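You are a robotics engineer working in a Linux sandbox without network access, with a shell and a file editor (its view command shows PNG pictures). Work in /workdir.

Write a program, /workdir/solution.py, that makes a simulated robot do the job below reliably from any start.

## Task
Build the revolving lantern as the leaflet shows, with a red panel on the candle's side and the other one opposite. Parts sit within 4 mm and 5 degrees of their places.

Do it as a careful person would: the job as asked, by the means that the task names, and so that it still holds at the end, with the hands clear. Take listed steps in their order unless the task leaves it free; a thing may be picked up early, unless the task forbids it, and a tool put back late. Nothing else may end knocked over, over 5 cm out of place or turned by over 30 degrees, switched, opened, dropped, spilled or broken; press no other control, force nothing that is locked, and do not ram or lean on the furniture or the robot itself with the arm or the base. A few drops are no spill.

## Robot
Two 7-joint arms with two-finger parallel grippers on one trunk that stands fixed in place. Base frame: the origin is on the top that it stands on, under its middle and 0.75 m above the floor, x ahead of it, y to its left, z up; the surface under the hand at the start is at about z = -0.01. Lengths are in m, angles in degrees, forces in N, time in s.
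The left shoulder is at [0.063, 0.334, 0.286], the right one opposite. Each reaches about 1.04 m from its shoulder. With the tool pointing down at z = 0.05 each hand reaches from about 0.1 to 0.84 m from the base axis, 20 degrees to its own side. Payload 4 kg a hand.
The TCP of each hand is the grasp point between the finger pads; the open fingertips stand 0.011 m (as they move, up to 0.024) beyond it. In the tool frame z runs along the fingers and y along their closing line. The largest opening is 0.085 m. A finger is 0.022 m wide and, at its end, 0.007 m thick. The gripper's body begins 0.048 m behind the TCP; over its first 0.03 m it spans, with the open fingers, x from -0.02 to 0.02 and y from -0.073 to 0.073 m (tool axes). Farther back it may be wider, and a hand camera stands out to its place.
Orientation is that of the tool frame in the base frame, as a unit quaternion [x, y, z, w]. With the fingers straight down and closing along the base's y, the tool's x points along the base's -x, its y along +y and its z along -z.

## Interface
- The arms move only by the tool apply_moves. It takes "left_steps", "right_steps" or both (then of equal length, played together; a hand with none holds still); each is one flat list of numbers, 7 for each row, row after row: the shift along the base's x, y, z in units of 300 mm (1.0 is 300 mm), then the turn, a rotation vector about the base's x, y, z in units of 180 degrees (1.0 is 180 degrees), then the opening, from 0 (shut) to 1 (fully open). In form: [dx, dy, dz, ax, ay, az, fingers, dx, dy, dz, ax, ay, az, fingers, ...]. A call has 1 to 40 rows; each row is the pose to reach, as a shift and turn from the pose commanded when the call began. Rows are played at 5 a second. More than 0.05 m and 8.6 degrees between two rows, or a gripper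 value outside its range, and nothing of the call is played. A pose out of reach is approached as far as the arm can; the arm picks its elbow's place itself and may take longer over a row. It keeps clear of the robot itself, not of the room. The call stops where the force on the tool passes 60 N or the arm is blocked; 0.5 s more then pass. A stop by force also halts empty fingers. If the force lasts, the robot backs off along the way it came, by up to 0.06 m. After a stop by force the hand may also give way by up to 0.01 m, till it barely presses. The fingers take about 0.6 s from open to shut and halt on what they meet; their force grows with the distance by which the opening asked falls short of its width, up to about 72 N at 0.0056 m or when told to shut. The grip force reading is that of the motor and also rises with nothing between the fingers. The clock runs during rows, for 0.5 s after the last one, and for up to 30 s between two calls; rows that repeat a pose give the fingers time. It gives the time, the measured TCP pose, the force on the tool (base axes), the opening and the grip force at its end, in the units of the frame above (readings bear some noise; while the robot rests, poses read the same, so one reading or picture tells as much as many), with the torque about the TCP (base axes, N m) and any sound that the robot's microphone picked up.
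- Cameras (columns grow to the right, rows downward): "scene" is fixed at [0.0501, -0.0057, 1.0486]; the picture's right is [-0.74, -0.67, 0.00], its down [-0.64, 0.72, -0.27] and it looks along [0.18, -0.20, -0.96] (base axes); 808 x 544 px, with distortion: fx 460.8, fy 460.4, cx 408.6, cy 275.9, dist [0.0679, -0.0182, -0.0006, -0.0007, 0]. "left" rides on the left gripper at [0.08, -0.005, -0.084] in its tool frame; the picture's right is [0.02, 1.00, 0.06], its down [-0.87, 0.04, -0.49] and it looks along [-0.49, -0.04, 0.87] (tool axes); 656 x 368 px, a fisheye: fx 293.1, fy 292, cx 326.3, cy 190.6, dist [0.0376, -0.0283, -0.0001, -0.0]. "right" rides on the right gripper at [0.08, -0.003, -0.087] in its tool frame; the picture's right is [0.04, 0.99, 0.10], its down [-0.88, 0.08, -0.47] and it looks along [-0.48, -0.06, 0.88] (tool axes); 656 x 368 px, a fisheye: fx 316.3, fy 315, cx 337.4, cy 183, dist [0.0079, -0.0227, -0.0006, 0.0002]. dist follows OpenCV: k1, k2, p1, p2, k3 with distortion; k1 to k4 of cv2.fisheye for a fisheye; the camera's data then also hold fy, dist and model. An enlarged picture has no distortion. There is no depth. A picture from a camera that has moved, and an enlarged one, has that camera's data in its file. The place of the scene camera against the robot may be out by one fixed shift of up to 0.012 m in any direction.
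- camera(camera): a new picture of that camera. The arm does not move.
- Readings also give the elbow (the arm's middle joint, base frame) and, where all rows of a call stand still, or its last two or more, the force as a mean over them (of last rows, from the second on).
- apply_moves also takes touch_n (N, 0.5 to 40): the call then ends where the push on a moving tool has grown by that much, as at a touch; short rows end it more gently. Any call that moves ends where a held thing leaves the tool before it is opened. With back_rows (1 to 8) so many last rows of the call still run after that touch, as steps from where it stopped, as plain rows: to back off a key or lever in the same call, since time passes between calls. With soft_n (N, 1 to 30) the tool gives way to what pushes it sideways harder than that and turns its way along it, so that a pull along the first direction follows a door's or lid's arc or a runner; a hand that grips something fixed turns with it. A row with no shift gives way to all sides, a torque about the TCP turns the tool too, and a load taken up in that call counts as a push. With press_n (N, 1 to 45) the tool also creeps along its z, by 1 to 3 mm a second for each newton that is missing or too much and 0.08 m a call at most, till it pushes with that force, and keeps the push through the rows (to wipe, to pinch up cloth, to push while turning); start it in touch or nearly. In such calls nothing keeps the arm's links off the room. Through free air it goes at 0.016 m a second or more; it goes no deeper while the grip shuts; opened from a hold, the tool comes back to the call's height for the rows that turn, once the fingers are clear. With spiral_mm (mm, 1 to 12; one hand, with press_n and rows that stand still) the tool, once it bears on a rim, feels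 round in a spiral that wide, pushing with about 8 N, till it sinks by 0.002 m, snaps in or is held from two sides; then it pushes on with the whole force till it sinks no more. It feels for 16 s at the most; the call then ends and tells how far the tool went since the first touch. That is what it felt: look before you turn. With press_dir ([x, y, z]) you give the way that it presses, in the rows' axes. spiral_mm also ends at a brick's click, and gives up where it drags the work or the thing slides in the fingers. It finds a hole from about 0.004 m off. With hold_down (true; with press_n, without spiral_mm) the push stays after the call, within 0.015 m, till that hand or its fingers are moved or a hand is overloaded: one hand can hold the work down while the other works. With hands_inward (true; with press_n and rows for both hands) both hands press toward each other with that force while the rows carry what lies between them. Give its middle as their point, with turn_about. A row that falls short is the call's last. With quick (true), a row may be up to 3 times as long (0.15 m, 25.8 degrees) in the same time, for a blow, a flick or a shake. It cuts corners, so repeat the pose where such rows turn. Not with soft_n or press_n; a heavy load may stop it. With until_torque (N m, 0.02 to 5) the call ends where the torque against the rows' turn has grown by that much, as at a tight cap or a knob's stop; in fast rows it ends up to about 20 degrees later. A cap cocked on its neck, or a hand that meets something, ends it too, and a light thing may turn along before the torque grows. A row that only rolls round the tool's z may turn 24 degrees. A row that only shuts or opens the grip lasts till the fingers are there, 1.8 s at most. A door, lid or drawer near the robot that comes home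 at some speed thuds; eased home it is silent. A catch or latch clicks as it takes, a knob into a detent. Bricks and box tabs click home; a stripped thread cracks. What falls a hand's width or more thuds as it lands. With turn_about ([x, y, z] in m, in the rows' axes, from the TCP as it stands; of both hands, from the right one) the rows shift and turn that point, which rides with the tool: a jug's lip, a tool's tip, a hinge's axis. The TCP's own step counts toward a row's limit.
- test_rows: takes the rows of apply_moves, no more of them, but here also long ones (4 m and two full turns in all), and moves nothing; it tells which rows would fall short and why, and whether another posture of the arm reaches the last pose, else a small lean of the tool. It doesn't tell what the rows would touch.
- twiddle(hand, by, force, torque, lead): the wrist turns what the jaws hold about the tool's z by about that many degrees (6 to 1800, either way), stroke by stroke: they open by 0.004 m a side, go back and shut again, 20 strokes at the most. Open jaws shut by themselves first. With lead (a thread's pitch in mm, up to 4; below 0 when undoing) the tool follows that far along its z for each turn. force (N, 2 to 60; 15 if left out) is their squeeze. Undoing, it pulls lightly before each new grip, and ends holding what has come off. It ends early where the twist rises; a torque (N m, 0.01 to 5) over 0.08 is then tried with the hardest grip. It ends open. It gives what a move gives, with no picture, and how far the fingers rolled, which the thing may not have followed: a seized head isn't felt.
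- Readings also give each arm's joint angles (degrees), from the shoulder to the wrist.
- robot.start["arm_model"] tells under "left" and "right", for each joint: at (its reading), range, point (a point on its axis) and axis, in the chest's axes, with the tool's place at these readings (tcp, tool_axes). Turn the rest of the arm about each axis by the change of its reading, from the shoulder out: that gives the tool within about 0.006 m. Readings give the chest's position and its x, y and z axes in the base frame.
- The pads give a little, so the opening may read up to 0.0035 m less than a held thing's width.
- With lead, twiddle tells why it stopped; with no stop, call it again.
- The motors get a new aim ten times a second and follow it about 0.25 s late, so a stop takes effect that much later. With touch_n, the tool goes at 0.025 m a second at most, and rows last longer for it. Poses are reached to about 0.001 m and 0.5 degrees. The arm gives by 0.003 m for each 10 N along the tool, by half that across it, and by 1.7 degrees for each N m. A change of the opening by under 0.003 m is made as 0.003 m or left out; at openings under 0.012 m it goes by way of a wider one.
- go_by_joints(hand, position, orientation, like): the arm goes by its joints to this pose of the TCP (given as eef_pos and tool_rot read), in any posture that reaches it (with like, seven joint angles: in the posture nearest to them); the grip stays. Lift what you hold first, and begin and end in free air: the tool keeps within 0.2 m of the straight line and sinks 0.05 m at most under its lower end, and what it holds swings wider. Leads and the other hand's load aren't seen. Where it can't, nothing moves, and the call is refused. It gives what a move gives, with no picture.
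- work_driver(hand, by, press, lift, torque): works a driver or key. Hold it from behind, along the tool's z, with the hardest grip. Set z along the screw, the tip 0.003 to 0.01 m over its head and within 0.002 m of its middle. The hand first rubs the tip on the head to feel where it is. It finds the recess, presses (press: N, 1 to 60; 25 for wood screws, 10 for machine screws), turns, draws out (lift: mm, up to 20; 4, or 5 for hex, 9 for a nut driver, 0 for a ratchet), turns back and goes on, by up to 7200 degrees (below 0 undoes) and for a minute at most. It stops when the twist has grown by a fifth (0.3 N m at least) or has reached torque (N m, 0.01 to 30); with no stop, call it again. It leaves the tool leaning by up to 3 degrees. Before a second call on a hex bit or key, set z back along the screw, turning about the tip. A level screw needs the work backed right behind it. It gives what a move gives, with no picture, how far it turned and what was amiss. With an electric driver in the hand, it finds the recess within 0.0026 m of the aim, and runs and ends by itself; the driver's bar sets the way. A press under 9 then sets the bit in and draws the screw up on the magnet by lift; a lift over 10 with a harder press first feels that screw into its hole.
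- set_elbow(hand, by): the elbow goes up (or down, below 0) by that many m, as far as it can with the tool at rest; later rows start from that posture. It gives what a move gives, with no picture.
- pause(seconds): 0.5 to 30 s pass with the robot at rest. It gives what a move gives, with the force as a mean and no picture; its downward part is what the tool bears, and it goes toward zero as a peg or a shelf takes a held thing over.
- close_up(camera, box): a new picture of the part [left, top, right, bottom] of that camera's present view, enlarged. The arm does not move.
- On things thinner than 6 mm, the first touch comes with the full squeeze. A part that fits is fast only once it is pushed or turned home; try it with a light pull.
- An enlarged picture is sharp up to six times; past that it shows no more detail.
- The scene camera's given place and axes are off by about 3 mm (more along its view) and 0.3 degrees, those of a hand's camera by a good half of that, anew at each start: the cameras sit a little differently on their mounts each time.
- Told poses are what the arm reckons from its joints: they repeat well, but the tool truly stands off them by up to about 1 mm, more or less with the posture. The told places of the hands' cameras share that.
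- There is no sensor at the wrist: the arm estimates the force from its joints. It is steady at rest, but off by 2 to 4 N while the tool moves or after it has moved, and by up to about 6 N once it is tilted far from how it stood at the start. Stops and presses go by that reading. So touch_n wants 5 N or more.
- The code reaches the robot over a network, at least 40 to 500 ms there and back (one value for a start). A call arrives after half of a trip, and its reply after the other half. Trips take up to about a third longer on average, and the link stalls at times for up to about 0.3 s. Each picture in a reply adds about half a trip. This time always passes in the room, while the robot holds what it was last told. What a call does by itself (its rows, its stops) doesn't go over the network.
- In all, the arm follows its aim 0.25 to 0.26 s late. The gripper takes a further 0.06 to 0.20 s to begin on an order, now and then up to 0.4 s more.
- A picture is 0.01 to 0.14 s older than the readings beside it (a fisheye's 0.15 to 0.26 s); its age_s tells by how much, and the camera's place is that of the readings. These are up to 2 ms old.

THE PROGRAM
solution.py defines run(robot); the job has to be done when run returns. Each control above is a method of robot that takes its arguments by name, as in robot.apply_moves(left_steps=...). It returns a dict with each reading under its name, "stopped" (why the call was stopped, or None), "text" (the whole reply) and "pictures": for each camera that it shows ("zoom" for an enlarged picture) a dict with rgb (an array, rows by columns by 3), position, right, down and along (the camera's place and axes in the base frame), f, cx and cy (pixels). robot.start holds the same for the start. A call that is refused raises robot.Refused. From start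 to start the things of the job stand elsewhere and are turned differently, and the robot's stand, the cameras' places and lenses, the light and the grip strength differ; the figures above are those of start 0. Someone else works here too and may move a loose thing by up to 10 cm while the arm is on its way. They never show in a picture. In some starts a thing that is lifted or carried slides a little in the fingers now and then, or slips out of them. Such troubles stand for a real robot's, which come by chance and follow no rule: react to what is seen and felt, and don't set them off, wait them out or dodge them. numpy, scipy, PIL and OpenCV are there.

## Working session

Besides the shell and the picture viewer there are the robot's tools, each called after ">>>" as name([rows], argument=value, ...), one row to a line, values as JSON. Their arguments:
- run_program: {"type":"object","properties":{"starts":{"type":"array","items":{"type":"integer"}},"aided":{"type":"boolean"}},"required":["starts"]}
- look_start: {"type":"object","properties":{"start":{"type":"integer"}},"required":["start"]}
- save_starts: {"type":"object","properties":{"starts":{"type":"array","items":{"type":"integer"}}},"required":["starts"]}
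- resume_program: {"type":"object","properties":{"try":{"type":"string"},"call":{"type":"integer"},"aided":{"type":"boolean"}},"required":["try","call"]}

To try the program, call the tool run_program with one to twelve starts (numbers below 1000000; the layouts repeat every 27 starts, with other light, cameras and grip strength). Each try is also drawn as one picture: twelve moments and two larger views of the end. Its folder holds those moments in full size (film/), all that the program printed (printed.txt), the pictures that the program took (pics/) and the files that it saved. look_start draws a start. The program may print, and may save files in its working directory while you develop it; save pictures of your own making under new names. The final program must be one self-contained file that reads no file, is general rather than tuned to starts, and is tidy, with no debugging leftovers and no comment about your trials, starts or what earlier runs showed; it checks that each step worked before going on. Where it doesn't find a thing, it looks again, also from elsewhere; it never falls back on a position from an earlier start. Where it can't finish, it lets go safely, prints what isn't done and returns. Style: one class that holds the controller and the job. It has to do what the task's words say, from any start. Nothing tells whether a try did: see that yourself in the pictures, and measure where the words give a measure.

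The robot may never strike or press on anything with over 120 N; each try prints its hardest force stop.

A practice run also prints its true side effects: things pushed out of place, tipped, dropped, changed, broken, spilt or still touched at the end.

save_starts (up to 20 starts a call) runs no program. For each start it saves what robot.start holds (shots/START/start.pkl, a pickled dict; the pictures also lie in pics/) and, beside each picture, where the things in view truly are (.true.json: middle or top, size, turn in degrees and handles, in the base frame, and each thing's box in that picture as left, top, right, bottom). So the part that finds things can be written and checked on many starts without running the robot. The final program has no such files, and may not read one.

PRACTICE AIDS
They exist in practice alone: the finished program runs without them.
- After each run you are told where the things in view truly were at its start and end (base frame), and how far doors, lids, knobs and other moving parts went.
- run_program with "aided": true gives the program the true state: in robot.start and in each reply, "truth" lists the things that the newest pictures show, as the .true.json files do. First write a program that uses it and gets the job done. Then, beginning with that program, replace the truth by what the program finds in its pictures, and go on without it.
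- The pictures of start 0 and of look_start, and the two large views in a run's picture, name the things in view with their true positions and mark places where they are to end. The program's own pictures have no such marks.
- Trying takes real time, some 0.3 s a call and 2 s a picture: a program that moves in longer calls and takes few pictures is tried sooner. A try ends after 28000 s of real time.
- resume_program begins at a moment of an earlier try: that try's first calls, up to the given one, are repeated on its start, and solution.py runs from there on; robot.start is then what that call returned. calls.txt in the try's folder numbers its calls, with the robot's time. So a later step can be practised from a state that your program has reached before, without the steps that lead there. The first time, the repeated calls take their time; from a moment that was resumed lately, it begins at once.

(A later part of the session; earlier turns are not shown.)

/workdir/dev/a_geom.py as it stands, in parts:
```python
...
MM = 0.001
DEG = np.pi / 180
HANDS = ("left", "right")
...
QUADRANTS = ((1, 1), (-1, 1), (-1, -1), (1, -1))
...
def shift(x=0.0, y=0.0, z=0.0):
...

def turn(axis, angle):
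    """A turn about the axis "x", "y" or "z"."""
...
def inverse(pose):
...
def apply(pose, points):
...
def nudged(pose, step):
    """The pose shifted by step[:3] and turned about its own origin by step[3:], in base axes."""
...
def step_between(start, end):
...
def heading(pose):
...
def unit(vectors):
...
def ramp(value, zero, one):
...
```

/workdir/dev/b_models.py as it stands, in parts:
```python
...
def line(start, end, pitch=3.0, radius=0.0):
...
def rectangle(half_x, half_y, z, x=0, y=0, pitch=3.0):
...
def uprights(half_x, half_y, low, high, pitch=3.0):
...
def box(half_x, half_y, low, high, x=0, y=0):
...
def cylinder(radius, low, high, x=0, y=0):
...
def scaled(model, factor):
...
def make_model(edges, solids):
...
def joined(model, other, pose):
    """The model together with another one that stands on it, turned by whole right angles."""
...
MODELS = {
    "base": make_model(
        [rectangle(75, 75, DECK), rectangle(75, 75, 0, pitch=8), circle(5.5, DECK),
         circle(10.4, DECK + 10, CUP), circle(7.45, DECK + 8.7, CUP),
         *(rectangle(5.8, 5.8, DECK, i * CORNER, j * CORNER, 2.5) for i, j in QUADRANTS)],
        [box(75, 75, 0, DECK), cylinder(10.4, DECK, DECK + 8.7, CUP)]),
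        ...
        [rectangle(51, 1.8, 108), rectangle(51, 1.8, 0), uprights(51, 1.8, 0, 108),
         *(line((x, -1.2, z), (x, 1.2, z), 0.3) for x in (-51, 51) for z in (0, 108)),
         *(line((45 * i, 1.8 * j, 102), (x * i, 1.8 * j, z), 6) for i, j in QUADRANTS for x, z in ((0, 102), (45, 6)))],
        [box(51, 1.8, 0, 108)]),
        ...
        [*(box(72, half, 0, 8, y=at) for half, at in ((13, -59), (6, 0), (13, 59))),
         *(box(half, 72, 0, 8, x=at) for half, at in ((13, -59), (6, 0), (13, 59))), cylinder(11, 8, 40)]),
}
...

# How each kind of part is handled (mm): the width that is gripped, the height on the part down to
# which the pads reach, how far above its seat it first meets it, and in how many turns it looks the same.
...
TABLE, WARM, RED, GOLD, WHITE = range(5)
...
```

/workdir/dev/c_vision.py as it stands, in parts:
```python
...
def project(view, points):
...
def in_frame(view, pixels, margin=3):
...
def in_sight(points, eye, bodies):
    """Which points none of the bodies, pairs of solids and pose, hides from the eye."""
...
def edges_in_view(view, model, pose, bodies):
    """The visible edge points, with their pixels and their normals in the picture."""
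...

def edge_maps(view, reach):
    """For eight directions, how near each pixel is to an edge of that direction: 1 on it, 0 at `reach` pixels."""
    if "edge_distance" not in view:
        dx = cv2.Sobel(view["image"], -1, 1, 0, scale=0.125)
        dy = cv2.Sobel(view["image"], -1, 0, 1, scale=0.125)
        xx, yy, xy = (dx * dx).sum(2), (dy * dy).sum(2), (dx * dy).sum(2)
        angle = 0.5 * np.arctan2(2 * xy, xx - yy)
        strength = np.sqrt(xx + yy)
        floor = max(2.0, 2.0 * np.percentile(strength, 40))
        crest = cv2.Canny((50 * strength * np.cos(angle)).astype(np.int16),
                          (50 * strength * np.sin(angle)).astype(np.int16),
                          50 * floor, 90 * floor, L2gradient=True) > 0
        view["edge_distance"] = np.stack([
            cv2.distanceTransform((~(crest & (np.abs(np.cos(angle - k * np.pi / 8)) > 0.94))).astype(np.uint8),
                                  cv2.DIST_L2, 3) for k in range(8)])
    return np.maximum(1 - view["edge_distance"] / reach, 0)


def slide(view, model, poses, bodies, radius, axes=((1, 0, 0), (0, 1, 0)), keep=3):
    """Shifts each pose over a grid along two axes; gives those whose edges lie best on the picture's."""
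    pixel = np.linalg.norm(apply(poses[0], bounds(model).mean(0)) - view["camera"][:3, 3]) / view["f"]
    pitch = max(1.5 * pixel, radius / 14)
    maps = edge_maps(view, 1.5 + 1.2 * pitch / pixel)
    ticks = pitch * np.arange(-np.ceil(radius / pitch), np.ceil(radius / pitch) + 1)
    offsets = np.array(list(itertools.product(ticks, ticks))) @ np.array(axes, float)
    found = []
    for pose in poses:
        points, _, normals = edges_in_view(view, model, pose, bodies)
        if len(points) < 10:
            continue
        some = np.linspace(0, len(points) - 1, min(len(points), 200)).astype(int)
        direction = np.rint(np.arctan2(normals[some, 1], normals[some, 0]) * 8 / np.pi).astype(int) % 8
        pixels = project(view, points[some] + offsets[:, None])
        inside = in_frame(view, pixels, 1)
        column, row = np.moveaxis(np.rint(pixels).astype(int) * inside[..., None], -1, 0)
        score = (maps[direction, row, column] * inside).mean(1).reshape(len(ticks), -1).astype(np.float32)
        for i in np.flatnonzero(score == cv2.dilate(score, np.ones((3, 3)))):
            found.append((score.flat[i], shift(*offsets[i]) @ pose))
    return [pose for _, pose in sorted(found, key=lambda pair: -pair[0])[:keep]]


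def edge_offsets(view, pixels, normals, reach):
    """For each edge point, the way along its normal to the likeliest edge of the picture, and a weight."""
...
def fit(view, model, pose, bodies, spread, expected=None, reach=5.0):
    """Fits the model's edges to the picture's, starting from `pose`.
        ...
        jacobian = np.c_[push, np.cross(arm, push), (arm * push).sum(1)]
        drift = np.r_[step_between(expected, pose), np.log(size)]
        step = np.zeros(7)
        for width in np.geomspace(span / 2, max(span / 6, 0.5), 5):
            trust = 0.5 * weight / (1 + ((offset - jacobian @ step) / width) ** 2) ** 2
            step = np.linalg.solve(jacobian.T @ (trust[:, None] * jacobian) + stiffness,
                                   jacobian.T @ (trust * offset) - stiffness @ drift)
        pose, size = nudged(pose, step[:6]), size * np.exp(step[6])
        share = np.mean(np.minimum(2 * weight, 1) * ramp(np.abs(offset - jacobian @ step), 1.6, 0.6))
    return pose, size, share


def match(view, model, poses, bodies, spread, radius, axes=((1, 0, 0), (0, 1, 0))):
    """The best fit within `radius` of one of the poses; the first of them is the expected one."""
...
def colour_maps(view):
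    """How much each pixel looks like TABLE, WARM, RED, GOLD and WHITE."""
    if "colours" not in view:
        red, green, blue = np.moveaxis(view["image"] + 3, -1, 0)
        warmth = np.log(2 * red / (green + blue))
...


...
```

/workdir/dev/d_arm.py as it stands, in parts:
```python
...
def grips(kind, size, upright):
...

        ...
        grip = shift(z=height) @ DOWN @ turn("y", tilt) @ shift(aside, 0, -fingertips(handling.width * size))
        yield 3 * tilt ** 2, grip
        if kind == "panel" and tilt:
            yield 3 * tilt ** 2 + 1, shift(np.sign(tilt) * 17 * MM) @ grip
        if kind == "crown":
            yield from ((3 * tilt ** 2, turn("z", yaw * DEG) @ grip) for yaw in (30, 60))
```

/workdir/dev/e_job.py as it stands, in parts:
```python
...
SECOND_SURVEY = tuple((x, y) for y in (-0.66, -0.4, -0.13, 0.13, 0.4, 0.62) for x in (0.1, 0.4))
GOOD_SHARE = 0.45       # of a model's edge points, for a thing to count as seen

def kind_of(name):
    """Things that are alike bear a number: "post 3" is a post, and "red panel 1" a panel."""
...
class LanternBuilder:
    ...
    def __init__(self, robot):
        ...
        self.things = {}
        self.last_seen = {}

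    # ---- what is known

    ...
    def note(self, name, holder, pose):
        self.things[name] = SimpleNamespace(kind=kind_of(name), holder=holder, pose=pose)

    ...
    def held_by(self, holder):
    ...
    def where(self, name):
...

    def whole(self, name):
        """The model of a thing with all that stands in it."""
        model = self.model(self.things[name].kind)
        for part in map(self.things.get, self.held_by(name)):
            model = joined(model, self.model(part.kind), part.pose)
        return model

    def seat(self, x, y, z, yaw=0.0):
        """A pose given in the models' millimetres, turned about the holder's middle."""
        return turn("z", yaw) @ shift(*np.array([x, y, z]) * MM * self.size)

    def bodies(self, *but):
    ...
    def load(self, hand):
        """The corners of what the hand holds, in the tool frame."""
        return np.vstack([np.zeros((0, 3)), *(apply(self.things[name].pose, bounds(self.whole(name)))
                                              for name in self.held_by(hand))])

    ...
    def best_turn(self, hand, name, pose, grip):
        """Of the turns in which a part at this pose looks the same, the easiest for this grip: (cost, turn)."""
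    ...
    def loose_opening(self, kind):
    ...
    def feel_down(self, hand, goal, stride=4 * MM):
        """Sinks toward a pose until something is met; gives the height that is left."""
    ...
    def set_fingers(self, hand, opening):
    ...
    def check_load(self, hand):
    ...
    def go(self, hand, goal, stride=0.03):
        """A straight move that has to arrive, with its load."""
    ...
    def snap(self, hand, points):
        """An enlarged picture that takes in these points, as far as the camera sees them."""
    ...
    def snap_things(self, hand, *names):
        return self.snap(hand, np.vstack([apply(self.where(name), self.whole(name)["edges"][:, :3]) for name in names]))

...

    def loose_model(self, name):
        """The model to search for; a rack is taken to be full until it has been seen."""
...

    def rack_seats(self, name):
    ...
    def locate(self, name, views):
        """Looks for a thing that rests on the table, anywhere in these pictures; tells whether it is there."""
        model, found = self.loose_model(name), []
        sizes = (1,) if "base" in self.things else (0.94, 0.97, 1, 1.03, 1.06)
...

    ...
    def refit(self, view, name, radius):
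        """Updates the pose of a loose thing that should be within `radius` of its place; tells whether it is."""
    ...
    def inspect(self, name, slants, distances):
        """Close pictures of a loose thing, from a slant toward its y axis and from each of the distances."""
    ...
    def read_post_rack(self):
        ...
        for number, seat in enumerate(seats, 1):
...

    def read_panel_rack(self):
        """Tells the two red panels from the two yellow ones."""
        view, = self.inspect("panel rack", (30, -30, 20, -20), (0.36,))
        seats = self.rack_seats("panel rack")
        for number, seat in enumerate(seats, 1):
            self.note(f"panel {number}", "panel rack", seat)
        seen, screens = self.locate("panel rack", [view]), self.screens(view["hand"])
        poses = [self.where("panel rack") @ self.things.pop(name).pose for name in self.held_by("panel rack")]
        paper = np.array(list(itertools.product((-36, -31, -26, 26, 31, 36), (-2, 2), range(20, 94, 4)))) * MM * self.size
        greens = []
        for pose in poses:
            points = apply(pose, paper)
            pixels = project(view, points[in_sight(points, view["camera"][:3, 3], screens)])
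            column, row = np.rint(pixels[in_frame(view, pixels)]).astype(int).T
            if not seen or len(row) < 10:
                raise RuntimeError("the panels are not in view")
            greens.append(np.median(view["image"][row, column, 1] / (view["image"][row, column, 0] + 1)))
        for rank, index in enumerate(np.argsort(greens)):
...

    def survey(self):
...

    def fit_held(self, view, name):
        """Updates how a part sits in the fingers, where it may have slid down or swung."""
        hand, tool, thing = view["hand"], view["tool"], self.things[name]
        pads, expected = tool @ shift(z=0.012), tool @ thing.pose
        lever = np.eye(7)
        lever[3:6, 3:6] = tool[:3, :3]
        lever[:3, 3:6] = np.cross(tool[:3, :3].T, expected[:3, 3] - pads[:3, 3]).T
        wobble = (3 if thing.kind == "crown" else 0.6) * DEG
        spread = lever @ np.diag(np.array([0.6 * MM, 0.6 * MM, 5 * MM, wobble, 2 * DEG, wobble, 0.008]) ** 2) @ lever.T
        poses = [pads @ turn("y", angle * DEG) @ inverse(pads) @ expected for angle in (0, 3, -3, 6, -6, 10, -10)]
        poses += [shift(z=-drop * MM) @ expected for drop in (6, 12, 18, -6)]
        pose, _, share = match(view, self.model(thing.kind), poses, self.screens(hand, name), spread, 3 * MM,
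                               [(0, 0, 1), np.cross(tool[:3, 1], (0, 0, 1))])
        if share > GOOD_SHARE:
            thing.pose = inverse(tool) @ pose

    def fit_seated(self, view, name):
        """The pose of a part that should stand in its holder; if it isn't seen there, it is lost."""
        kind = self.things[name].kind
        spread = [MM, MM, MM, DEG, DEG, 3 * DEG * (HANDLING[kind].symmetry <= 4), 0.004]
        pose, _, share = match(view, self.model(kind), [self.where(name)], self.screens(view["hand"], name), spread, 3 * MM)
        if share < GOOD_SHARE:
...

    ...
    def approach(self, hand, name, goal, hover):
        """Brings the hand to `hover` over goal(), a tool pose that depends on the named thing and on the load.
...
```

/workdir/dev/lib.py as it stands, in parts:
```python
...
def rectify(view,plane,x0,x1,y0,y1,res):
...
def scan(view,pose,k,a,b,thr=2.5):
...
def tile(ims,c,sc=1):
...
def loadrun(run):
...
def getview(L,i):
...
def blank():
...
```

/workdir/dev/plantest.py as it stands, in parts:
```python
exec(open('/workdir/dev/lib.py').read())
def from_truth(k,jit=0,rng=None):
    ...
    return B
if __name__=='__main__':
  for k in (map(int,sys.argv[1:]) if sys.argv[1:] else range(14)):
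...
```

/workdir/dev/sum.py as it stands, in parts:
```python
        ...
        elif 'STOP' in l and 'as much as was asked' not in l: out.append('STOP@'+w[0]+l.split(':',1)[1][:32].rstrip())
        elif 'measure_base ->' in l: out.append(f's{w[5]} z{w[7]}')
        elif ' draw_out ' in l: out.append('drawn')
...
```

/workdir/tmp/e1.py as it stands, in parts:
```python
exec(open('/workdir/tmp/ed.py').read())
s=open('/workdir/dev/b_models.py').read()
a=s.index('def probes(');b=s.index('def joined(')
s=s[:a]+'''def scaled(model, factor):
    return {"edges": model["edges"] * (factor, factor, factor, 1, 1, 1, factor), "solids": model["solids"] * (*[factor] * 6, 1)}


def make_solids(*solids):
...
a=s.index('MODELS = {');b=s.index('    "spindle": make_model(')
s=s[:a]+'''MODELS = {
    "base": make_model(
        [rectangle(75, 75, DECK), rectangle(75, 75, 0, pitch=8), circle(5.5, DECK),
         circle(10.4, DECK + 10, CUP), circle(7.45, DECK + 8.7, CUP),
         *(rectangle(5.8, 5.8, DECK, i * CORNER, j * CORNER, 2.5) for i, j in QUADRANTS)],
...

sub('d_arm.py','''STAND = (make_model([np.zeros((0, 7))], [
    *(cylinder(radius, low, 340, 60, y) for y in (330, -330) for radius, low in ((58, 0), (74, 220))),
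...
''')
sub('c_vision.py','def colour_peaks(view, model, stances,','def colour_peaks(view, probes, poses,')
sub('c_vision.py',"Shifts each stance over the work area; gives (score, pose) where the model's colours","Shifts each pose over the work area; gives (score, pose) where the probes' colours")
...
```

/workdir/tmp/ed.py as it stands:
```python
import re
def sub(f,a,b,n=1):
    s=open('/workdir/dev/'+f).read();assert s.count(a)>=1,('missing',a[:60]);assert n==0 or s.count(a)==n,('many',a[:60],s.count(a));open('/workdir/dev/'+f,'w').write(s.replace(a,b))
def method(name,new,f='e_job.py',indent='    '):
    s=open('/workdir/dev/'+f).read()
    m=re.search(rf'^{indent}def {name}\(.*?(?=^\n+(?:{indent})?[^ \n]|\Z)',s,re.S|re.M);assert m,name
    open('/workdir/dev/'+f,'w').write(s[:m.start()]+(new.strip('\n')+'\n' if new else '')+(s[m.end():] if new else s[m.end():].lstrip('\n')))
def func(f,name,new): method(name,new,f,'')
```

```bash
cd /workdir && cat > dev/bundle.py <<'E'
exec(open('/workdir/dev/lib.py').read())
from scipy.optimize import least_squares
np.set_printoptions(precision=2)
def obs(L):
    O=[]
    best={}
    for f in L['fits']:
        if (f['tag']=='refit' and f['name']=='base') or f['tag']=='measure_base':
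            if f['res'][2]>best.get(f['view'],{'res':(0,0,0.7)})['res'][2]: best[f['view']]=f
    for f in best.values():
        v=getview(L,f['view']);s=f['model']['solids'][0,3]/.075*f['res'][1]
        bodies=[*f['args'][1],(f['model']['solids'],f['res'][0])]
        P,k,sh=fit(v,scaled(MODELS['base'],s),f['res'][0],bodies[:-1]+[(f['model']['solids'][2:],f['res'][0])] if len(f['model']['solids'])>2 else bodies[:-1],[.005]*3+[.03]*3+[0])
        m=scaled(MODELS['base'],s);m['solids']=scaled(f['model'],f['res'][1])['solids']
        pts,px,n=edges_in_view(v,m,P,f['args'][1]);o,w=edge_offsets(v,px,n,2.0);g=(w>.5)&(abs(o)<1.2)
        if g.sum()>120: O.append(dict(h=HANDS.index(v['hand']),told=v['told'],tool=v['tool'],f=v['f'],c=v['centre'],X=apply(inverse(P),pts[g])/s,px=(px+o[:,None]*n)[g],n=n[g],P=P,s=s,id=f['view']))
    return O
def solve(O,L,sig):
    P0=shift(*O[1]['P'][:2,3],L['views'][-1]['table'])@turn('z',heading(O[1]['P']));s0=O[-1]['s']
    def res(x,split=False):
        P=nudged(P0,np.r_[x[:3]*MM,0,0,x[3]*DEG]);R=[]
        for o in O:
            c=x[5+7*o['h']:12+7*o['h']];cam=o['tool']@nudged(inverse(o['tool'])@o['told'],np.r_[c[:3]*MM,c[3:6]*DEG])
            W=apply(P,o['X']*s0*(1+x[4]/100));d=apply(inverse(cam),W)[:,2]
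            r=((project(dict(camera=cam,f=o['f']*(1+c[6]/100),centre=o['c']),W)-o['px'])*o['n']).sum(1)*d/o['f']/MM
            R.append(r)
        return R if split else np.r_[np.concatenate(R)/0.3/6,x[5:]/np.tile(sig,2)]
    r=least_squares(res,np.zeros(19));return r.x,res(r.x,True),P0,s0
if __name__=='__main__':
  for run in sys.argv[1:]:
    L=loadrun(os.path.basename(run));O=obs(L);print(run,[sum(o['h']==h for o in O) for h in (0,1)],'pads',*[(L['mount'][h]-L['told'][h])[:3,3]*1000 for h in HANDS])
    for nm,sig in(('none',[1e-4]*7),('t',[3]*3+[1e-4]*4),('t+r',[3]*3+[1]*3+[1e-4]),('t+r+f',[3]*3+[1]*3+[1])):
        x,R,P0,s0=solve(O,L,sig);print(f'  {nm:6} rms {np.sqrt(np.mean(np.concatenate(R)**2)):.2f} z {P0[2,3]*1000+x[2]:.1f} s {s0*(1+x[4]/100):.4f}',x[5:12],x[12:])
E
python3 dev/bundle.py runs/016_start*
```

```text
runs/016_start1 [15, 2] pads [0.51 1.72 3.03] [ 0.14 -1.04  3.3 ]
  none   rms 0.63 z -6.2 s 0.9946 [-0.  0.  0. -0. -0.  0.  0.] [ 0. -0.  0.  0.  0.  0. -0.]
  t      rms 0.22 z -4.5 s 0.9886 [-1.05  2.63  0.41 -0.    0.   -0.   -0.  ] [ 2.38 -1.48  1.55  0.    0.    0.   -0.  ]
  t+r    rms 0.21 z -4.0 s 0.9875 [-0.88  2.22  0.14 -0.15 -0.06 -0.35  0.  ] [ 2.03 -1.72  1.35  0.08  0.08 -0.21  0.  ]
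  t+r+f  rms 0.20 z -4.4 s 0.9864 [-0.58  2.01  0.08 -0.2   0.01 -0.45  0.36] [ 2.12 -1.83  0.91  0.13  0.11 -0.32  0.38]
runs/016_start2 [11, 27] pads [1.93 1.92 1.24] [ 2.65 -0.74  0.43]
  none   rms 1.87 z -0.0 s 1.0146 [ 0.  0.  0. -0.  0. -0. -0.] [ 0. -0.  0.  0.  0.  0. -0.]
  t      rms 0.39 z -5.8 s 1.0353 [ 3.2   2.33  1.79 -0.   -0.    0.    0.  ] [ 2.53 -0.88  0.42 -0.   -0.    0.    0.  ]
  t+r    rms 0.34 z -6.2 s 1.0359 [ 3.45  2.    2.12 -0.14 -0.04  0.26  0.  ] [ 3.28 -1.11  0.84 -0.07 -0.13  0.11  0.  ]
  t+r+f  rms 0.33 z -6.2 s 1.0353 [ 3.52  1.95  1.52 -0.16  0.    0.25  0.35] [ 3.34 -1.16  0.24 -0.07 -0.08  0.1   0.31]
runs/016_start3 [6, 18] pads [ 2.21  1.72 -1.04] [ 0.65 -1.03 -0.55]
  none   rms 1.10 z -1.9 s 0.9450 [ 0.  0.  0. -0.  0. -0. -0.] [ 0.  0. -0. -0.  0. -0. -0.]
  t      rms 0.29 z -2.5 s 0.9535 [ 2.95  2.17 -1.88 -0.    0.   -0.    0.  ] [ 0.35  0.09 -0.87 -0.   -0.    0.    0.  ]
  t+r    rms 0.22 z -3.6 s 0.9551 [ 2.86  2.01 -1.21 -0.06  0.01  0.04  0.  ] [ 1.43 -0.38  0.07 -0.12 -0.17  0.16  0.  ]
  t+r+f  rms 0.21 z -3.5 s 0.9548 [ 2.93  1.97 -1.61 -0.07  0.03  0.03  0.19] [ 1.48 -0.41 -0.35 -0.13 -0.15  0.15  0.16]
runs/016_start4 [6, 25] pads [0.7  2.32 1.45] [1.22 0.5  0.9 ]
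  none   rms 1.21 z -7.1 s 1.0485 [ 0.  0. -0. -0.  0. -0. -0.] [ 0.  0.  0. -0.  0. -0.  0.]
  t      rms 0.31 z -9.6 s 1.0532 [ 0.84  2.95  1.   -0.   -0.    0.    0.  ] [ 0.43  0.82  1.68  0.    0.   -0.   -0.  ]
  t+r    rms 0.28 z -9.4 s 1.0533 [ 0.88  2.88  0.83 -0.01 -0.01  0.    0.  ] [ 0.29  0.96  1.49  0.07  0.03 -0.15  0.  ]
  t+r+f  rms 0.28 z -9.4 s 1.0532 [ 0.89  2.85  0.7  -0.02  0.   -0.    0.07] [ 0.33  0.95  1.29  0.07  0.04 -0.16  0.08]
runs/016_start5 [27, 3] pads [0.59 1.02 4.71] [ 0.92 -0.43 -1.54]
  none   rms 1.03 z -4.8 s 1.0177 [-0.  0.  0. -0. -0. -0.  0.] [ 0. -0. -0.  0.  0.  0. -0.]
  t      rms 0.35 z -8.9 s 1.0202 [ 0.39  1.11  4.42  0.   -0.   -0.    0.  ] [ 1.14 -0.12 -0.94  0.   -0.    0.   -0.  ]
  t+r    rms 0.33 z -9.2 s 1.0206 [ 0.58  0.94  4.55 -0.   -0.02 -0.14  0.  ] [ 1.31 -0.   -0.84  0.   -0.04  0.08 -0.  ]
  t+r+f  rms 0.32 z -9.1 s 1.0203 [ 0.69  1.    3.5  -0.    0.03 -0.12  0.41] [ 1.31 -0.03 -0.42 -0.01 -0.08  0.08 -0.28]
runs/016_start9 [20, 8] pads [-0.13  2.61  0.34] [1.84 1.12 2.33]
  none   rms 1.87 z -6.1 s 1.0570 [-0.  0. -0. -0. -0. -0.  0.] [ 0.  0.  0. -0.  0. -0. -0.]
  t      rms 0.34 z -8.2 s 1.0560 [ 0.47  2.45  1.99  0.    0.   -0.   -0.  ] [ 2.23  2.18  3.69 -0.    0.   -0.   -0.  ]
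  t+r    rms 0.31 z -8.2 s 1.0559 [ 0.41  2.42  2.08  0.01  0.01 -0.15 -0.  ] [ 1.26  1.69  3.45 -0.02  0.16 -0.25 -0.  ]
  t+r+f  rms 0.30 z -8.3 s 1.0565 [ 0.46  2.41  2.88  0.   -0.08 -0.16 -0.41] [ 1.25  1.67  3.73 -0.03  0.14 -0.25 -0.12]
```

```bash
cd /workdir && python3 dev/crop.py 016_start1:109,016_start1:116,016_start1:118,016_start1:122,016_start2:117,016_start2:103,016_start5:188,016_start5:190
```

```text
(no output)
```

View /workdir/tmp/a.png

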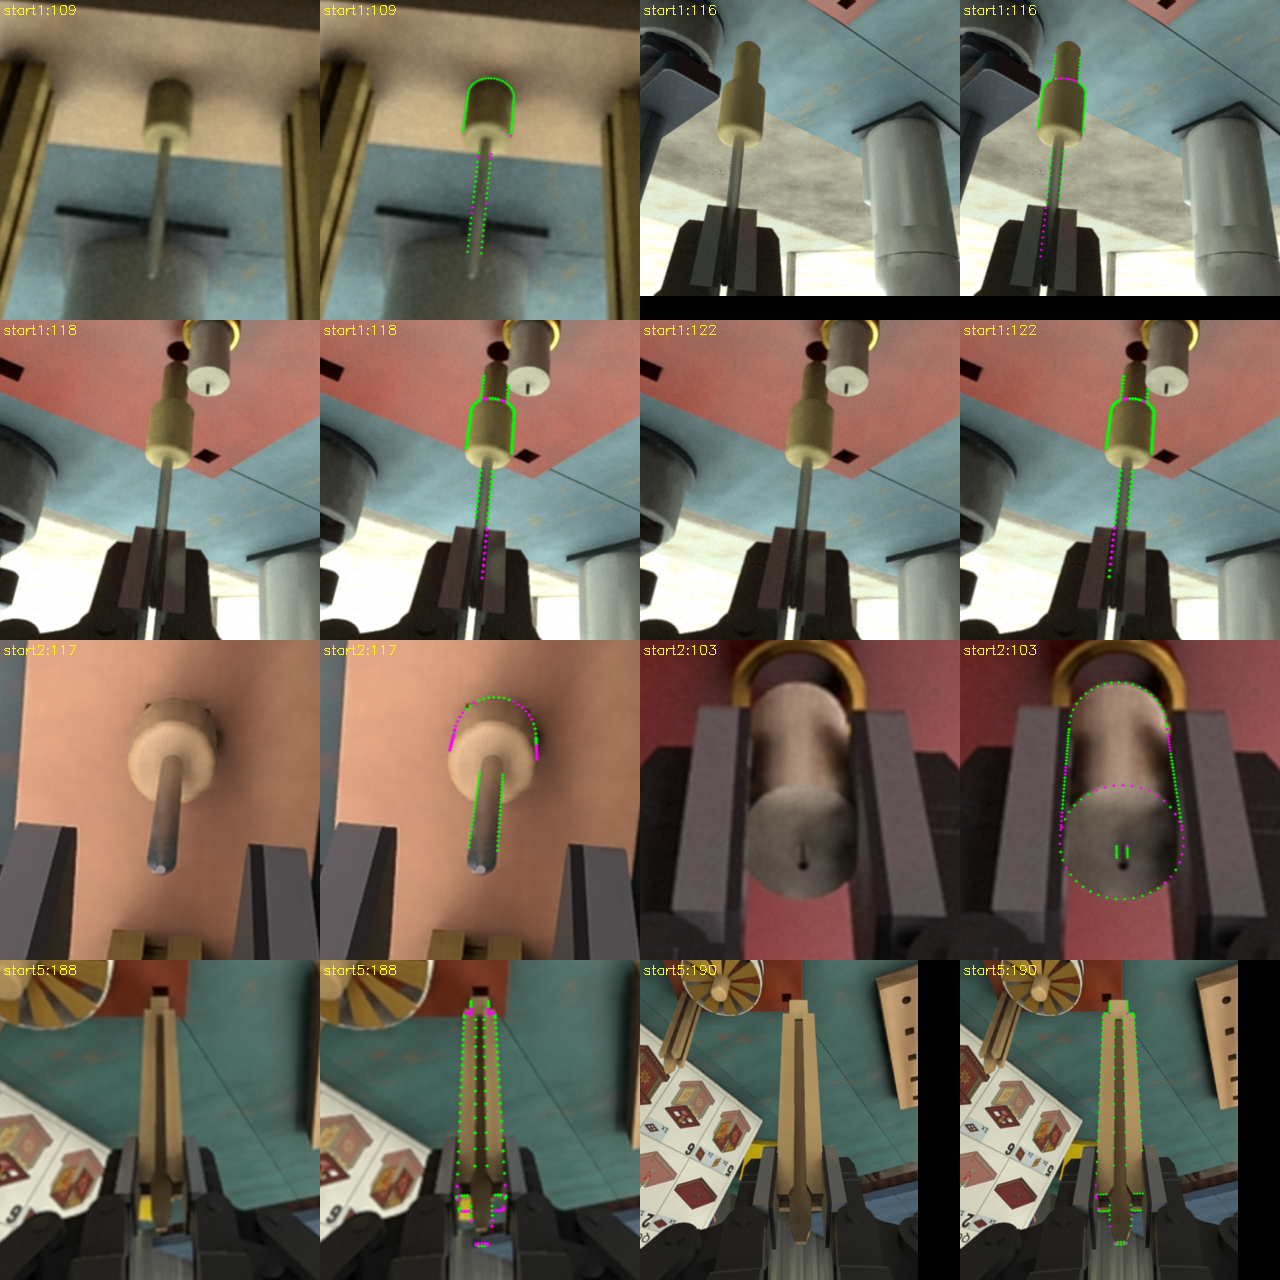

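```bash
cd /workdir && cat > tmp/pan.py <<'E'
exec(open('/workdir/dev/lib.py').read())
ims=[]
for r,i in (('016_start2',221),('016_start3',216),('016_start5',196)):
    L=loadrun(r);f=L['fits'][i];v=getview(L,f['view']);s=v['size'];R=f['res'][0]
    eye=apply(inverse(R),v['camera'][:3,3]);sg=np.sign(eye[1]);P=R@shift(0,-sg*.06*s,.004*s)
    m=scaled(make_model([rectangle(51,1.8,108),uprights(51,1.8,22,108)],[box(51,1.8,0,108)]),s)
    P,k,sh=match(v,m,[P],[],[.002,.002,.001,.03,.01,.02,0],.005);print(sh)
    print(scan(v,P,s,(25,sg*1.8,92),(56,sg*1.8,92)),'|',scan(v,P,s,(-25,sg*1.8,92),(-56,sg*1.8,92)),'|',scan(v,P,s,(30,sg*1.8,80),(30,sg*1.8,112)))
    ims.append(rectify(v,P@shift(0,sg*.0018,0)@turn('x',np.pi/2),-60,60,-5,120,0.3))
cv2.imwrite('/workdir/tmp/a.png',tile(ims,3))
E
python3 tmp/pan.py
```

```text
0.7551595189816351
38.33(8) 40.07(7) 44.02(5) 45.86(5) 50.88(19) | -40.03(17) -41.11(16) -45.31(6) -50.94(43) -51.81(23) | 97.93(7) 99.92(7) 102.54(4) 108.39(50) 111.63(4)
0.7972138060110044
37.84(5) 39.93(4) 43.37(5) 45.25(5) 50.47(21) 52.03(5) | -40.26(10) -41.29(10) -45.23(3) -51.03(37) -52.27(23) | 97.43(4) 99.64(4) 102.37(3) 108.23(42) 111.61(10)
0.6891106053624934
38.45(5) 40.09(6) 43.64(5) 44.27(4) 45.91(4) 51.09(18) | -40.10(10) -41.23(11) -44.64(3) -45.58(3) -50.92(34) -51.86(13) | 98.27(4) 100.20(4) 102.24(3) 108.03(41) 111.66(3)
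```

View /workdir/tmp/a.png

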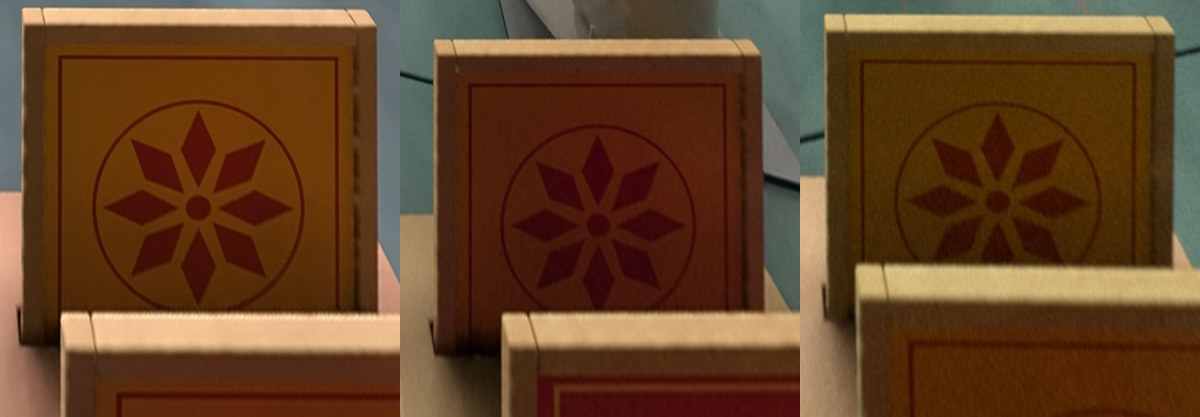

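```bash
cd /workdir && cat > tmp/e2.py <<'E'
exec(open('/workdir/tmp/ed.py').read())
M='b_models.py';V='c_vision.py';J='e_job.py'
sub(M,''' for z in (0, 108)),
         *(line((45 * i, 1.8 * j, 102), (x * i, 1.8 * j, z), 6) for i, j in QUADRANTS for x, z in ((0, 102), (45, 6)))],''',' for z in (0, 108))],')
s=open('/workdir/dev/'+M).read();a=s.index('# How each kind of part is handled');b=s.index('TABLE, WARM')
open('/workdir/dev/'+M,'w').write(s[:a]+'''# How each kind of part is handled (mm): the width that is gripped, the height on the part down to which
# the pads reach, the heights over its seat at which it first meets it and from which the seat guides it,
# and in how many turns it looks the same.
HANDLING = {kind: SimpleNamespace(width=width * MM, pad_end=pad_end * MM, entry=entry * MM, guided=guided * MM, symmetry=symmetry)
            for kind, (width, pad_end, entry, guided, symmetry) in {
                "candle": (14, 13.5, 10, 4, 24), "spindle": (4, 46, 22, 12, 24), "drum": (14, 38.5, 37, 5, 24),
                "post": (18, 86, 22, 12, 4), "panel": (3.6, 84, 125, 14, 2), "crown": (23.5, 13, 15, 5, 4)}.items()}

'''+s[b:])
sub(M,'cylinder(11, 8, 40)','cylinder(11.7, 8, 40)')
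sub(V,'def edge_maps(','''def rarity(normals):
    """Weights by which the few edges of a rare direction count against the many of a common one."""
    weights = (normals @ np.linalg.inv(normals.T @ normals / len(normals) + 0.06 * np.eye(2)) * normals).sum(1) ** 0.75
    return weights / weights.sum()


def edge_maps(''')
sub(V,'some = np.linspace(0, len(points) - 1, min(len(points), 200)).astype(int)','some = np.searchsorted(np.cumsum(rarity(normals)), np.arange(0.0025, 1, 0.005))')
sub(V,'share = np.mean(np.minimum(2 * weight, 1) * ramp(np.abs(offset - jacobian @ step), 1.6, 0.6))','share = rarity(normals) @ (np.minimum(2 * weight, 1) * ramp(np.abs(offset - jacobian @ step), 1.6, 0.6))')
sub('d_arm.py','''        yield 3 * tilt ** 2, grip
        if kind == "panel" and tilt:
            yield 3 * tilt ** 2 + 1, shift''','''        cost = 3 * (tilt - 7 * DEG) ** 2
        yield cost, grip
        if kind == "panel" and tilt:
            yield cost + 1, shift''')
sub('d_arm.py','((3 * tilt ** 2, turn','((cost, turn')
sub(J,'holder=holder, pose=pose)','holder=holder, pose=pose, first_pose=pose)')
method('whole','''
    def whole(self, name):
        """The model of a thing with all that stands in it; what stands loosely in a rack only hides the rack's edges."""
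        own = model = self.model(kind_of(name))
        parts = [(part.kind, part.pose) for part in map(self.things.get, self.held_by(name))]
        if name not in self.sorted_racks:
            parts += [(name.split()[0], seat) for seat in self.rack_seats(name)]
        for kind, pose in parts:
            model = joined(model, self.model(kind), pose)
        return model if name == "base" else {**model, "edges": own["edges"]}
''')
sub(J,"        self.last_seen = {}\n","        self.last_seen = {}\n        self.sorted_racks = set()\n")
method('loose_model','')
sub(J,'self.loose_model(','self.whole(',0)
sub(J,'''        return self.snap(hand, np.vstack([apply(self.where(name), self.whole(name)["edges"][:, :3]) for name in names]))''',
'''        return self.snap(hand, np.vstack([apply(self.where(name), self.model(thing.kind)["edges"][:, :3])
                                          for name, thing in self.things.items() if name in names or thing.holder in names]))''')
sub(J,'''            self.note(f"post {number}", "post rack", seat)
''','''            self.note(f"post {number}", "post rack", seat)
        self.sorted_racks.add("post rack")
''')
method('read_panel_rack','''
    def read_panel_rack(self):
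        """Tells the two red panels from the two yellow ones."""
        view, = self.inspect("panel rack", (30, -30, 20, -20), (0.36,))
        if not self.locate("panel rack", [view]):
            raise RuntimeError("the panel rack is not where it was")
        rack, seats, greens = self.where("panel rack"), self.rack_seats("panel rack"), []
        screens = [*self.screens(view["hand"]), (self.whole("panel rack")["solids"], rack)]
        paper = np.array(list(itertools.product((-36, -31, -26, 26, 31, 36), (-2, 2), range(20, 94, 4)))) * MM * self.size
        for seat in seats:
            points = apply(rack @ seat, paper)
            pixels = project(view, points[in_sight(points, view["camera"][:3, 3], screens)])
            column, row = np.rint(pixels[in_frame(view, pixels)]).astype(int).T
            if len(row) < 10:
                raise RuntimeError("the panels are not in view")
            greens.append(np.median(view["image"][row, column, 1] / (view["image"][row, column, 0] + 1)))
        for rank, index in enumerate(np.argsort(greens)):
            self.note(f"{'red' if rank < 2 else 'yellow'} panel {rank % 2 + 1}", "panel rack", seats[index])
        self.sorted_racks.add("panel rack")
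''')
method('fit_held','''
    def fit_held(self, view, name):
        """Updates how a part sits in the fingers; it counts as slid or swung only where that fits clearly better."""
        tool, thing, fits = view["tool"], self.things[name], []
        pads, taken = tool @ shift(z=0.012), tool @ thing.first_pose
        lever = np.eye(7)
        lever[3:6, 3:6] = tool[:3, :3]
        lever[:3, 3:6] = np.cross(tool[:3, :3].T, taken[:3, 3] - pads[:3, 3]).T
        wobble = (2 if thing.kind == "crown" else 0.8) * DEG
        for doubt, slip, swing in ((0, 0.8 * MM, 0.25 * DEG), (0.04, 8 * MM, 0.25 * DEG), (0.08, 8 * MM, 4 * DEG)):
            spread = lever @ np.diag(np.array([0.5 * MM, 0.5 * MM, slip, wobble, swing, wobble, 0.01]) ** 2) @ lever.T
            poses = [shift(z=-drop * slip) @ pads @ turn("y", angle * swing) @ inverse(pads) @ taken
                     for drop in (0, 0.7, 1.4, 2.1, -0.7) for angle in ((0, 1, -1, 2, -2, 3, -3) if swing > DEG else (0,))]
            pose, _, share = match(view, self.model(thing.kind), poses, self.screens(view["hand"], name), spread, 0.4 * slip,
                                   [(0, 0, 1), np.cross(tool[:3, 1], (0, 0, 1))])
            fits.append((share - doubt, pose))
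        share, pose = max(fits, key=lambda pair: pair[0])
        if share > GOOD_SHARE:
            thing.pose = inverse(tool) @ pose
''')
method('insert','''
    def feel_in(self, hand, goal, guided):
        """Lowers the load to the goal; where it lands on a rim, lifts it and tries close by. Gives the height that is left."""
        across = unit(goal[:3, 1] * (1, 1, 0))
        for x, y in PECKS:
            aside = shift(*MM * (x * np.cross(across, (0, 0, 1)) + y * across)) @ goal
            if x or y:
                self.go(hand, shift(z=4 * MM) @ self.aim[hand])
                self.go(hand, shift(z=(self.aim[hand] - goal)[2, 3]) @ aside)
            left = self.feel_down(hand, aside, 2.5 * MM)
            if left < guided:
                break
        return left

    def insert(self, hand, name, holder, seat):
        """Lowers the held part into its seat, lets go, and checks that it sits there."""
        thing, handling = self.things[name], HANDLING[kind_of(name)]
        spin = self.best_turn(hand, name, self.where(holder) @ seat, inverse(thing.pose))[1]

        def goal():
            return self.where(holder) @ seat @ spin @ inverse(thing.pose)

        self.approach(hand, holder, goal, handling.entry * self.size + 0.012)
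        left = self.feel_in(hand, shift(z=-0.7 * MM) @ goal(), handling.guided)
        self.check_load(hand)
        if left > handling.guided:
            raise RuntimeError(f"the {name} stopped {left / MM:.0f} mm short of its seat")
        self.set_fingers(hand, self.loose_opening(thing.kind))
        self.note(name, holder, seat)
        self.go(hand, shift(z=0.06) @ self.aim[hand], 0.015)
        view = self.snap_things(hand, holder)
        self.refit(view, holder, 0.004)
        self.fit_seated(view, name)
''')
sub(J,'GOOD_SHARE = 0.45 ','''PECKS = ((0, 0), (0.8, 0), (-0.8, 0), (0, 0.7), (0, -0.7), (1.6, 0), (-1.6, 0),      # mm beside a seat
         (1, 0.8), (-1, 0.8), (-1, -0.8), (1, -0.8), (2.4, 0), (-2.4, 0))
GOOD_SHARE = 0.45 ''')
sub(J,'''        spread = [MM, MM, MM, DEG, DEG, 3 * DEG * (HANDLING[kind].symmetry <= 4), 0.004]
        pose, _, share = match(view, self.model(kind), [self.where(name)], self.screens(view["hand"], name), spread, 3 * MM)''',
'''        play = 2 * MM if self.things[name].holder == "panel rack" else 0.7 * MM
        spread = [play, play, MM, DEG, DEG, 3 * DEG * (HANDLING[kind].symmetry <= 4), 0.006]
        pose, _, share = match(view, self.model(kind), [self.where(name)], self.screens(view["hand"], name), spread, 4 * MM)''')
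E
python3 tmp/e2.py && cat > dev/replay.py <<'E'
# replays logged fits of some kinds with the present code
exec(open('/workdir/dev/lib.py').read())
np.set_printoptions(precision=1)
_m=match;R=[]
def match(*a,**k):
    r=_m(*a,**k);R.append(r);return r
what=sys.argv[1];S={}
for run in sys.argv[2:]:
    L=loadrun(os.path.basename(run));B=blank();first={};done=set()
    for i,f in enumerate(L['fits']):
        n=f['name']
        if f['tag']!='fit_held' and n!='base': first.pop(n,None)
        if f['tag']!=what or (f['view'],n) in done: continue
        done.add((f['view'],n));v=getview(L,f['view']);B.size=v['size'];B.things={};B.screens=lambda *a:f['args'][1];R.clear()
        if what=='fit_held':
            B.note(n,v['hand'],first.setdefault(n,inverse(v['tool'])@f['p0']));B.fit_held(v,n)
            d=step_between(v['tool']@first[n],v['tool']@B.things[n].pose);ac=v['tool'][:3,1];al=np.cross(ac,(0,0,1));sh=[r[2] for r in R];k=np.argmax(np.array(sh)-(0,.04,.08))
            S.setdefault(kind_of(n),[]).append((sh[k],d[:3]@al*1000,d[:3]@ac*1000,d[2]*1000,d[3:]@ac/DEG))
            if k or sh[k]<0.6: print(run[-9:],i,n,'%.2f %.2f %.2f'%tuple(sh),np.array(S[kind_of(n)][-1][1:]))
        else:
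            m=f['model'] if n=='base' else {**f['model'],'edges':B.model(kind_of(n))['edges']}
            P,k,sh=match(v,m,*f['args']);S.setdefault(kind_of(n),[]).append((sh,f['res'][2]))
            if sh<0.6: print(run[-9:],i,n,'%.2f was %.2f'%(sh,f['res'][2]))
np.set_printoptions(precision=2)
for k,s in S.items(): print(k,len(s),np.median(s,0),np.std(s,0))
E
python3 dev/replay.py fit_held runs/016* > tmp/o1 & python3 dev/replay.py fit_seated runs/016*; python3 dev/replay.py refit runs/016*; wait; cat tmp/o1
```

```text
16_start2 117 spindle 0.60 was 0.62
16_start2 136 spindle 0.07 was 0.04
16_start2 138 spindle 0.13 was 0.16
16_start2 223 red panel 2 0.60 was 0.53
16_start2 232 red panel 1 0.55 was 0.60
candle 6 [0.89 0.88] [0.04 0.05]
spindle 15 [0.85 0.86] [0.28 0.28]
drum 5 [0.84 0.83] [0.01 0.01]
post 44 [0.91 0.91] [0.05 0.04]
panel 40 [0.92 0.87] [0.11 0.13]
crown 4 [0.85 0.84] [0.03 0.03]
16_start2 262 base 0.58 was 0.57
16_start3 257 base 0.58 was 0.57
16_start4 231 base 0.52 was 0.49
candle 12 [0.88 0.87] [0.06 0.07]
base 199 [0.81 0.81] [0.08 0.08]
post rack 64 [0.99 0.87] [0.02 0.07]
spindle 2 [0.68 0.68] [0.06 0.04]
drum 10 [0.86 0.86] [0.08 0.13]
panel rack 40 [0.88 0.73] [0.07 0.12]
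crown 20 [0.86 0.86] [0.02 0.02]
16_start1 103 candle 0.58 0.59 0.62 [ 0.  -0.   0.7  0. ]
16_start2 169 post 1 0.52 0.77 0.77 [-0.1 -0.4 -4.   0. ]
16_start2 199 post 3 0.51 0.67 0.68 [-0.1 -0.3 -3.6  0. ]
16_start2 224 red panel 2 0.79 0.85 0.85 [ 0.2 -0.1 -3.   0. ]
16_start2 226 red panel 2 0.77 0.86 0.81 [-0.1 -0.3 -2.   0.3]
16_start2 242 yellow panel 1 0.68 0.68 0.81 [-1.1 -0.6 -3.9  1. ]
16_start4 193 red panel 2 0.68 0.70 0.77 [ 0.2 -0.3  1.6 -0.3]
16_start4 195 red panel 2 0.67 0.79 0.65 [ 0.1 -0.4  0.7 -0.1]
16_start5 115 spindle 0.45 0.61 0.62 [ 0.2  0.   2.3 -0. ]
16_start5 190 post 4 0.77 0.81 0.89 [-1.6 -0.5 -0.1  0.9]
16_start5 199 red panel 2 0.45 0.82 0.82 [  0.2  -0.4 -12.3   0.1]
16_start5 201 red panel 2 0.53 0.81 0.81 [  0.2  -0.5 -12.2   0.1]
16_start5 219 yellow panel 1 0.71 0.78 0.82 [-0.4 -0.1 -2.1  0.4]
16_start5 228 yellow panel 2 0.67 0.68 0.78 [-2.2 -0.  -2.5  1.3]
16_start5 234 crown 0.36 0.42 0.52 [0. 0. 0. 0.]
16_start5 236 crown 0.36 0.42 0.39 [0. 0. 0. 0.]
16_start9 122 drum 0.59 0.74 0.81 [-1.5 -0.1 -0.1  1.6]
16_start9 124 drum 0.61 0.68 0.80 [-1.5 -0.1 -0.1  1.5]
16_start9 191 yellow panel 2 0.79 0.86 0.85 [-0.3 -0.1 -1.8  0.4]
16_start9 200 red panel 2 0.83 0.89 0.89 [-0.2 -0.4 -1.4  0.3]
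16_start9 202 red panel 2 0.85 0.91 0.92 [-0.2 -0.4 -1.4  0.3]
candle 16 [ 0.67 -0.01  0.01  0.06  0.  ] [0.05 0.24 0.13 0.34 0.03]
spindle 22 [ 0.79  0.36 -0.03  0.57 -0.07] [0.08 0.23 0.2  0.47 0.05]
drum 10 [ 0.8  -0.2  -0.07  0.06  0.12] [0.03 0.54 0.18 0.11 0.59]
post 42 [ 0.79 -0.11 -0.1  -0.01  0.05] [0.06 0.43 0.32 0.87 0.16]
panel 40 [ 0.81 -0.14 -0.34 -0.05  0.1 ] [0.07 0.42 0.18 2.79 0.29]
crown 8 [ 0.8   0.   -0.18  0.39  0.  ] [0.16 0.17 0.24 0.24 0.1 ]
```

```bash
cd /workdir && grep -E "fit#(169|171|199|201) " runs/016_start2/log.txt; grep -E "fit#(115|117|23[0-9]) " runs/016_start5/log.txt; python3 dev/crop.py 016_start2:169,016_start2:171,016_start5:115,016_start5:234,016_start5:236,016_start2:232,016_start9:122,016_start5:228
```

```text
 362.5    fit#169 v43 fit_held post 1 share 0.79 size 1.001 d [ 0.   0.1 -2.5] [ 0. -0.  0.]
 370.9    fit#171 v44 refit base share 0.78 size 0.998 d [-0.4 -0.7 -0.2] [-0.2  0.2  0.3]
 452.9    fit#199 v55 fit_held post 3 share 0.73 size 0.999 d [-0.3  0.1 -2.4] [0.1 0.1 0. ]
 461.8    fit#201 v56 refit base share 0.86 size 1.000 d [-0.  -0.2  0.1] [ 0. -0. -0.]
 167.8    fit#115 v18 fit_held spindle share 0.70 size 0.999 d [-1.1 -0.2  1.3] [-0.2  0.9  0. ]
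 171.9    fit#117 v19 fit_held spindle share 0.74 size 0.999 d [-0.1  0.2 -1.4] [0.3 0.1 0. ]
1011.2    fit#230 v73 refit base share 0.64 size 1.001 d [-0.5 -0.4  0.1] [-0.2 -0.  -0.1]
1011.2    fit#231 v73 fit_seated yellow panel 2 share 0.99 size 1.000 d [0.7 1.  0.1] [ 0.3 -0.2  0. ]
1026.1    fit#232 v74 refit crown share 0.85 size 1.001 d [0.  0.7 0.1] [ 0.1 -0.2 -0.1]
1029.9    fit#233 v75 refit crown share 0.80 size 1.001 d [-0.7 -0.4  0.3] [ 0.1 -0.2  0.1]
1049.6    fit#234 v76 fit_held crown share 0.49 size 1.015 d [ 0.1  0.2 -3.9] [ 1.  -2.1 -1.1]
1049.6    fit#235 v76 refit base share 0.70 size 1.001 d [-0.6 -0.2  0.1] [-0.1  0.1  0.3]
1054.1    fit#236 v77 fit_held crown share 0.81 size 1.012 d [-0.2  0.4 -1. ] [ 1.9 -0.6 -0.5]
1054.1    fit#237 v77 refit base share 0.70 size 1.002 d [0.1 0.1 0.2] [-0.  0. -0.]
1062.8    fit#238 v78 refit base share 0.77 size 1.003 d [-0.4 -0.3  0.3] [-0.1 -0.1  0.1]
1062.8    fit#239 v78 fit_seated crown share 0.85 size 1.002 d [-0.2  0.1  0.8] [-0.1  0.   0. ]
```

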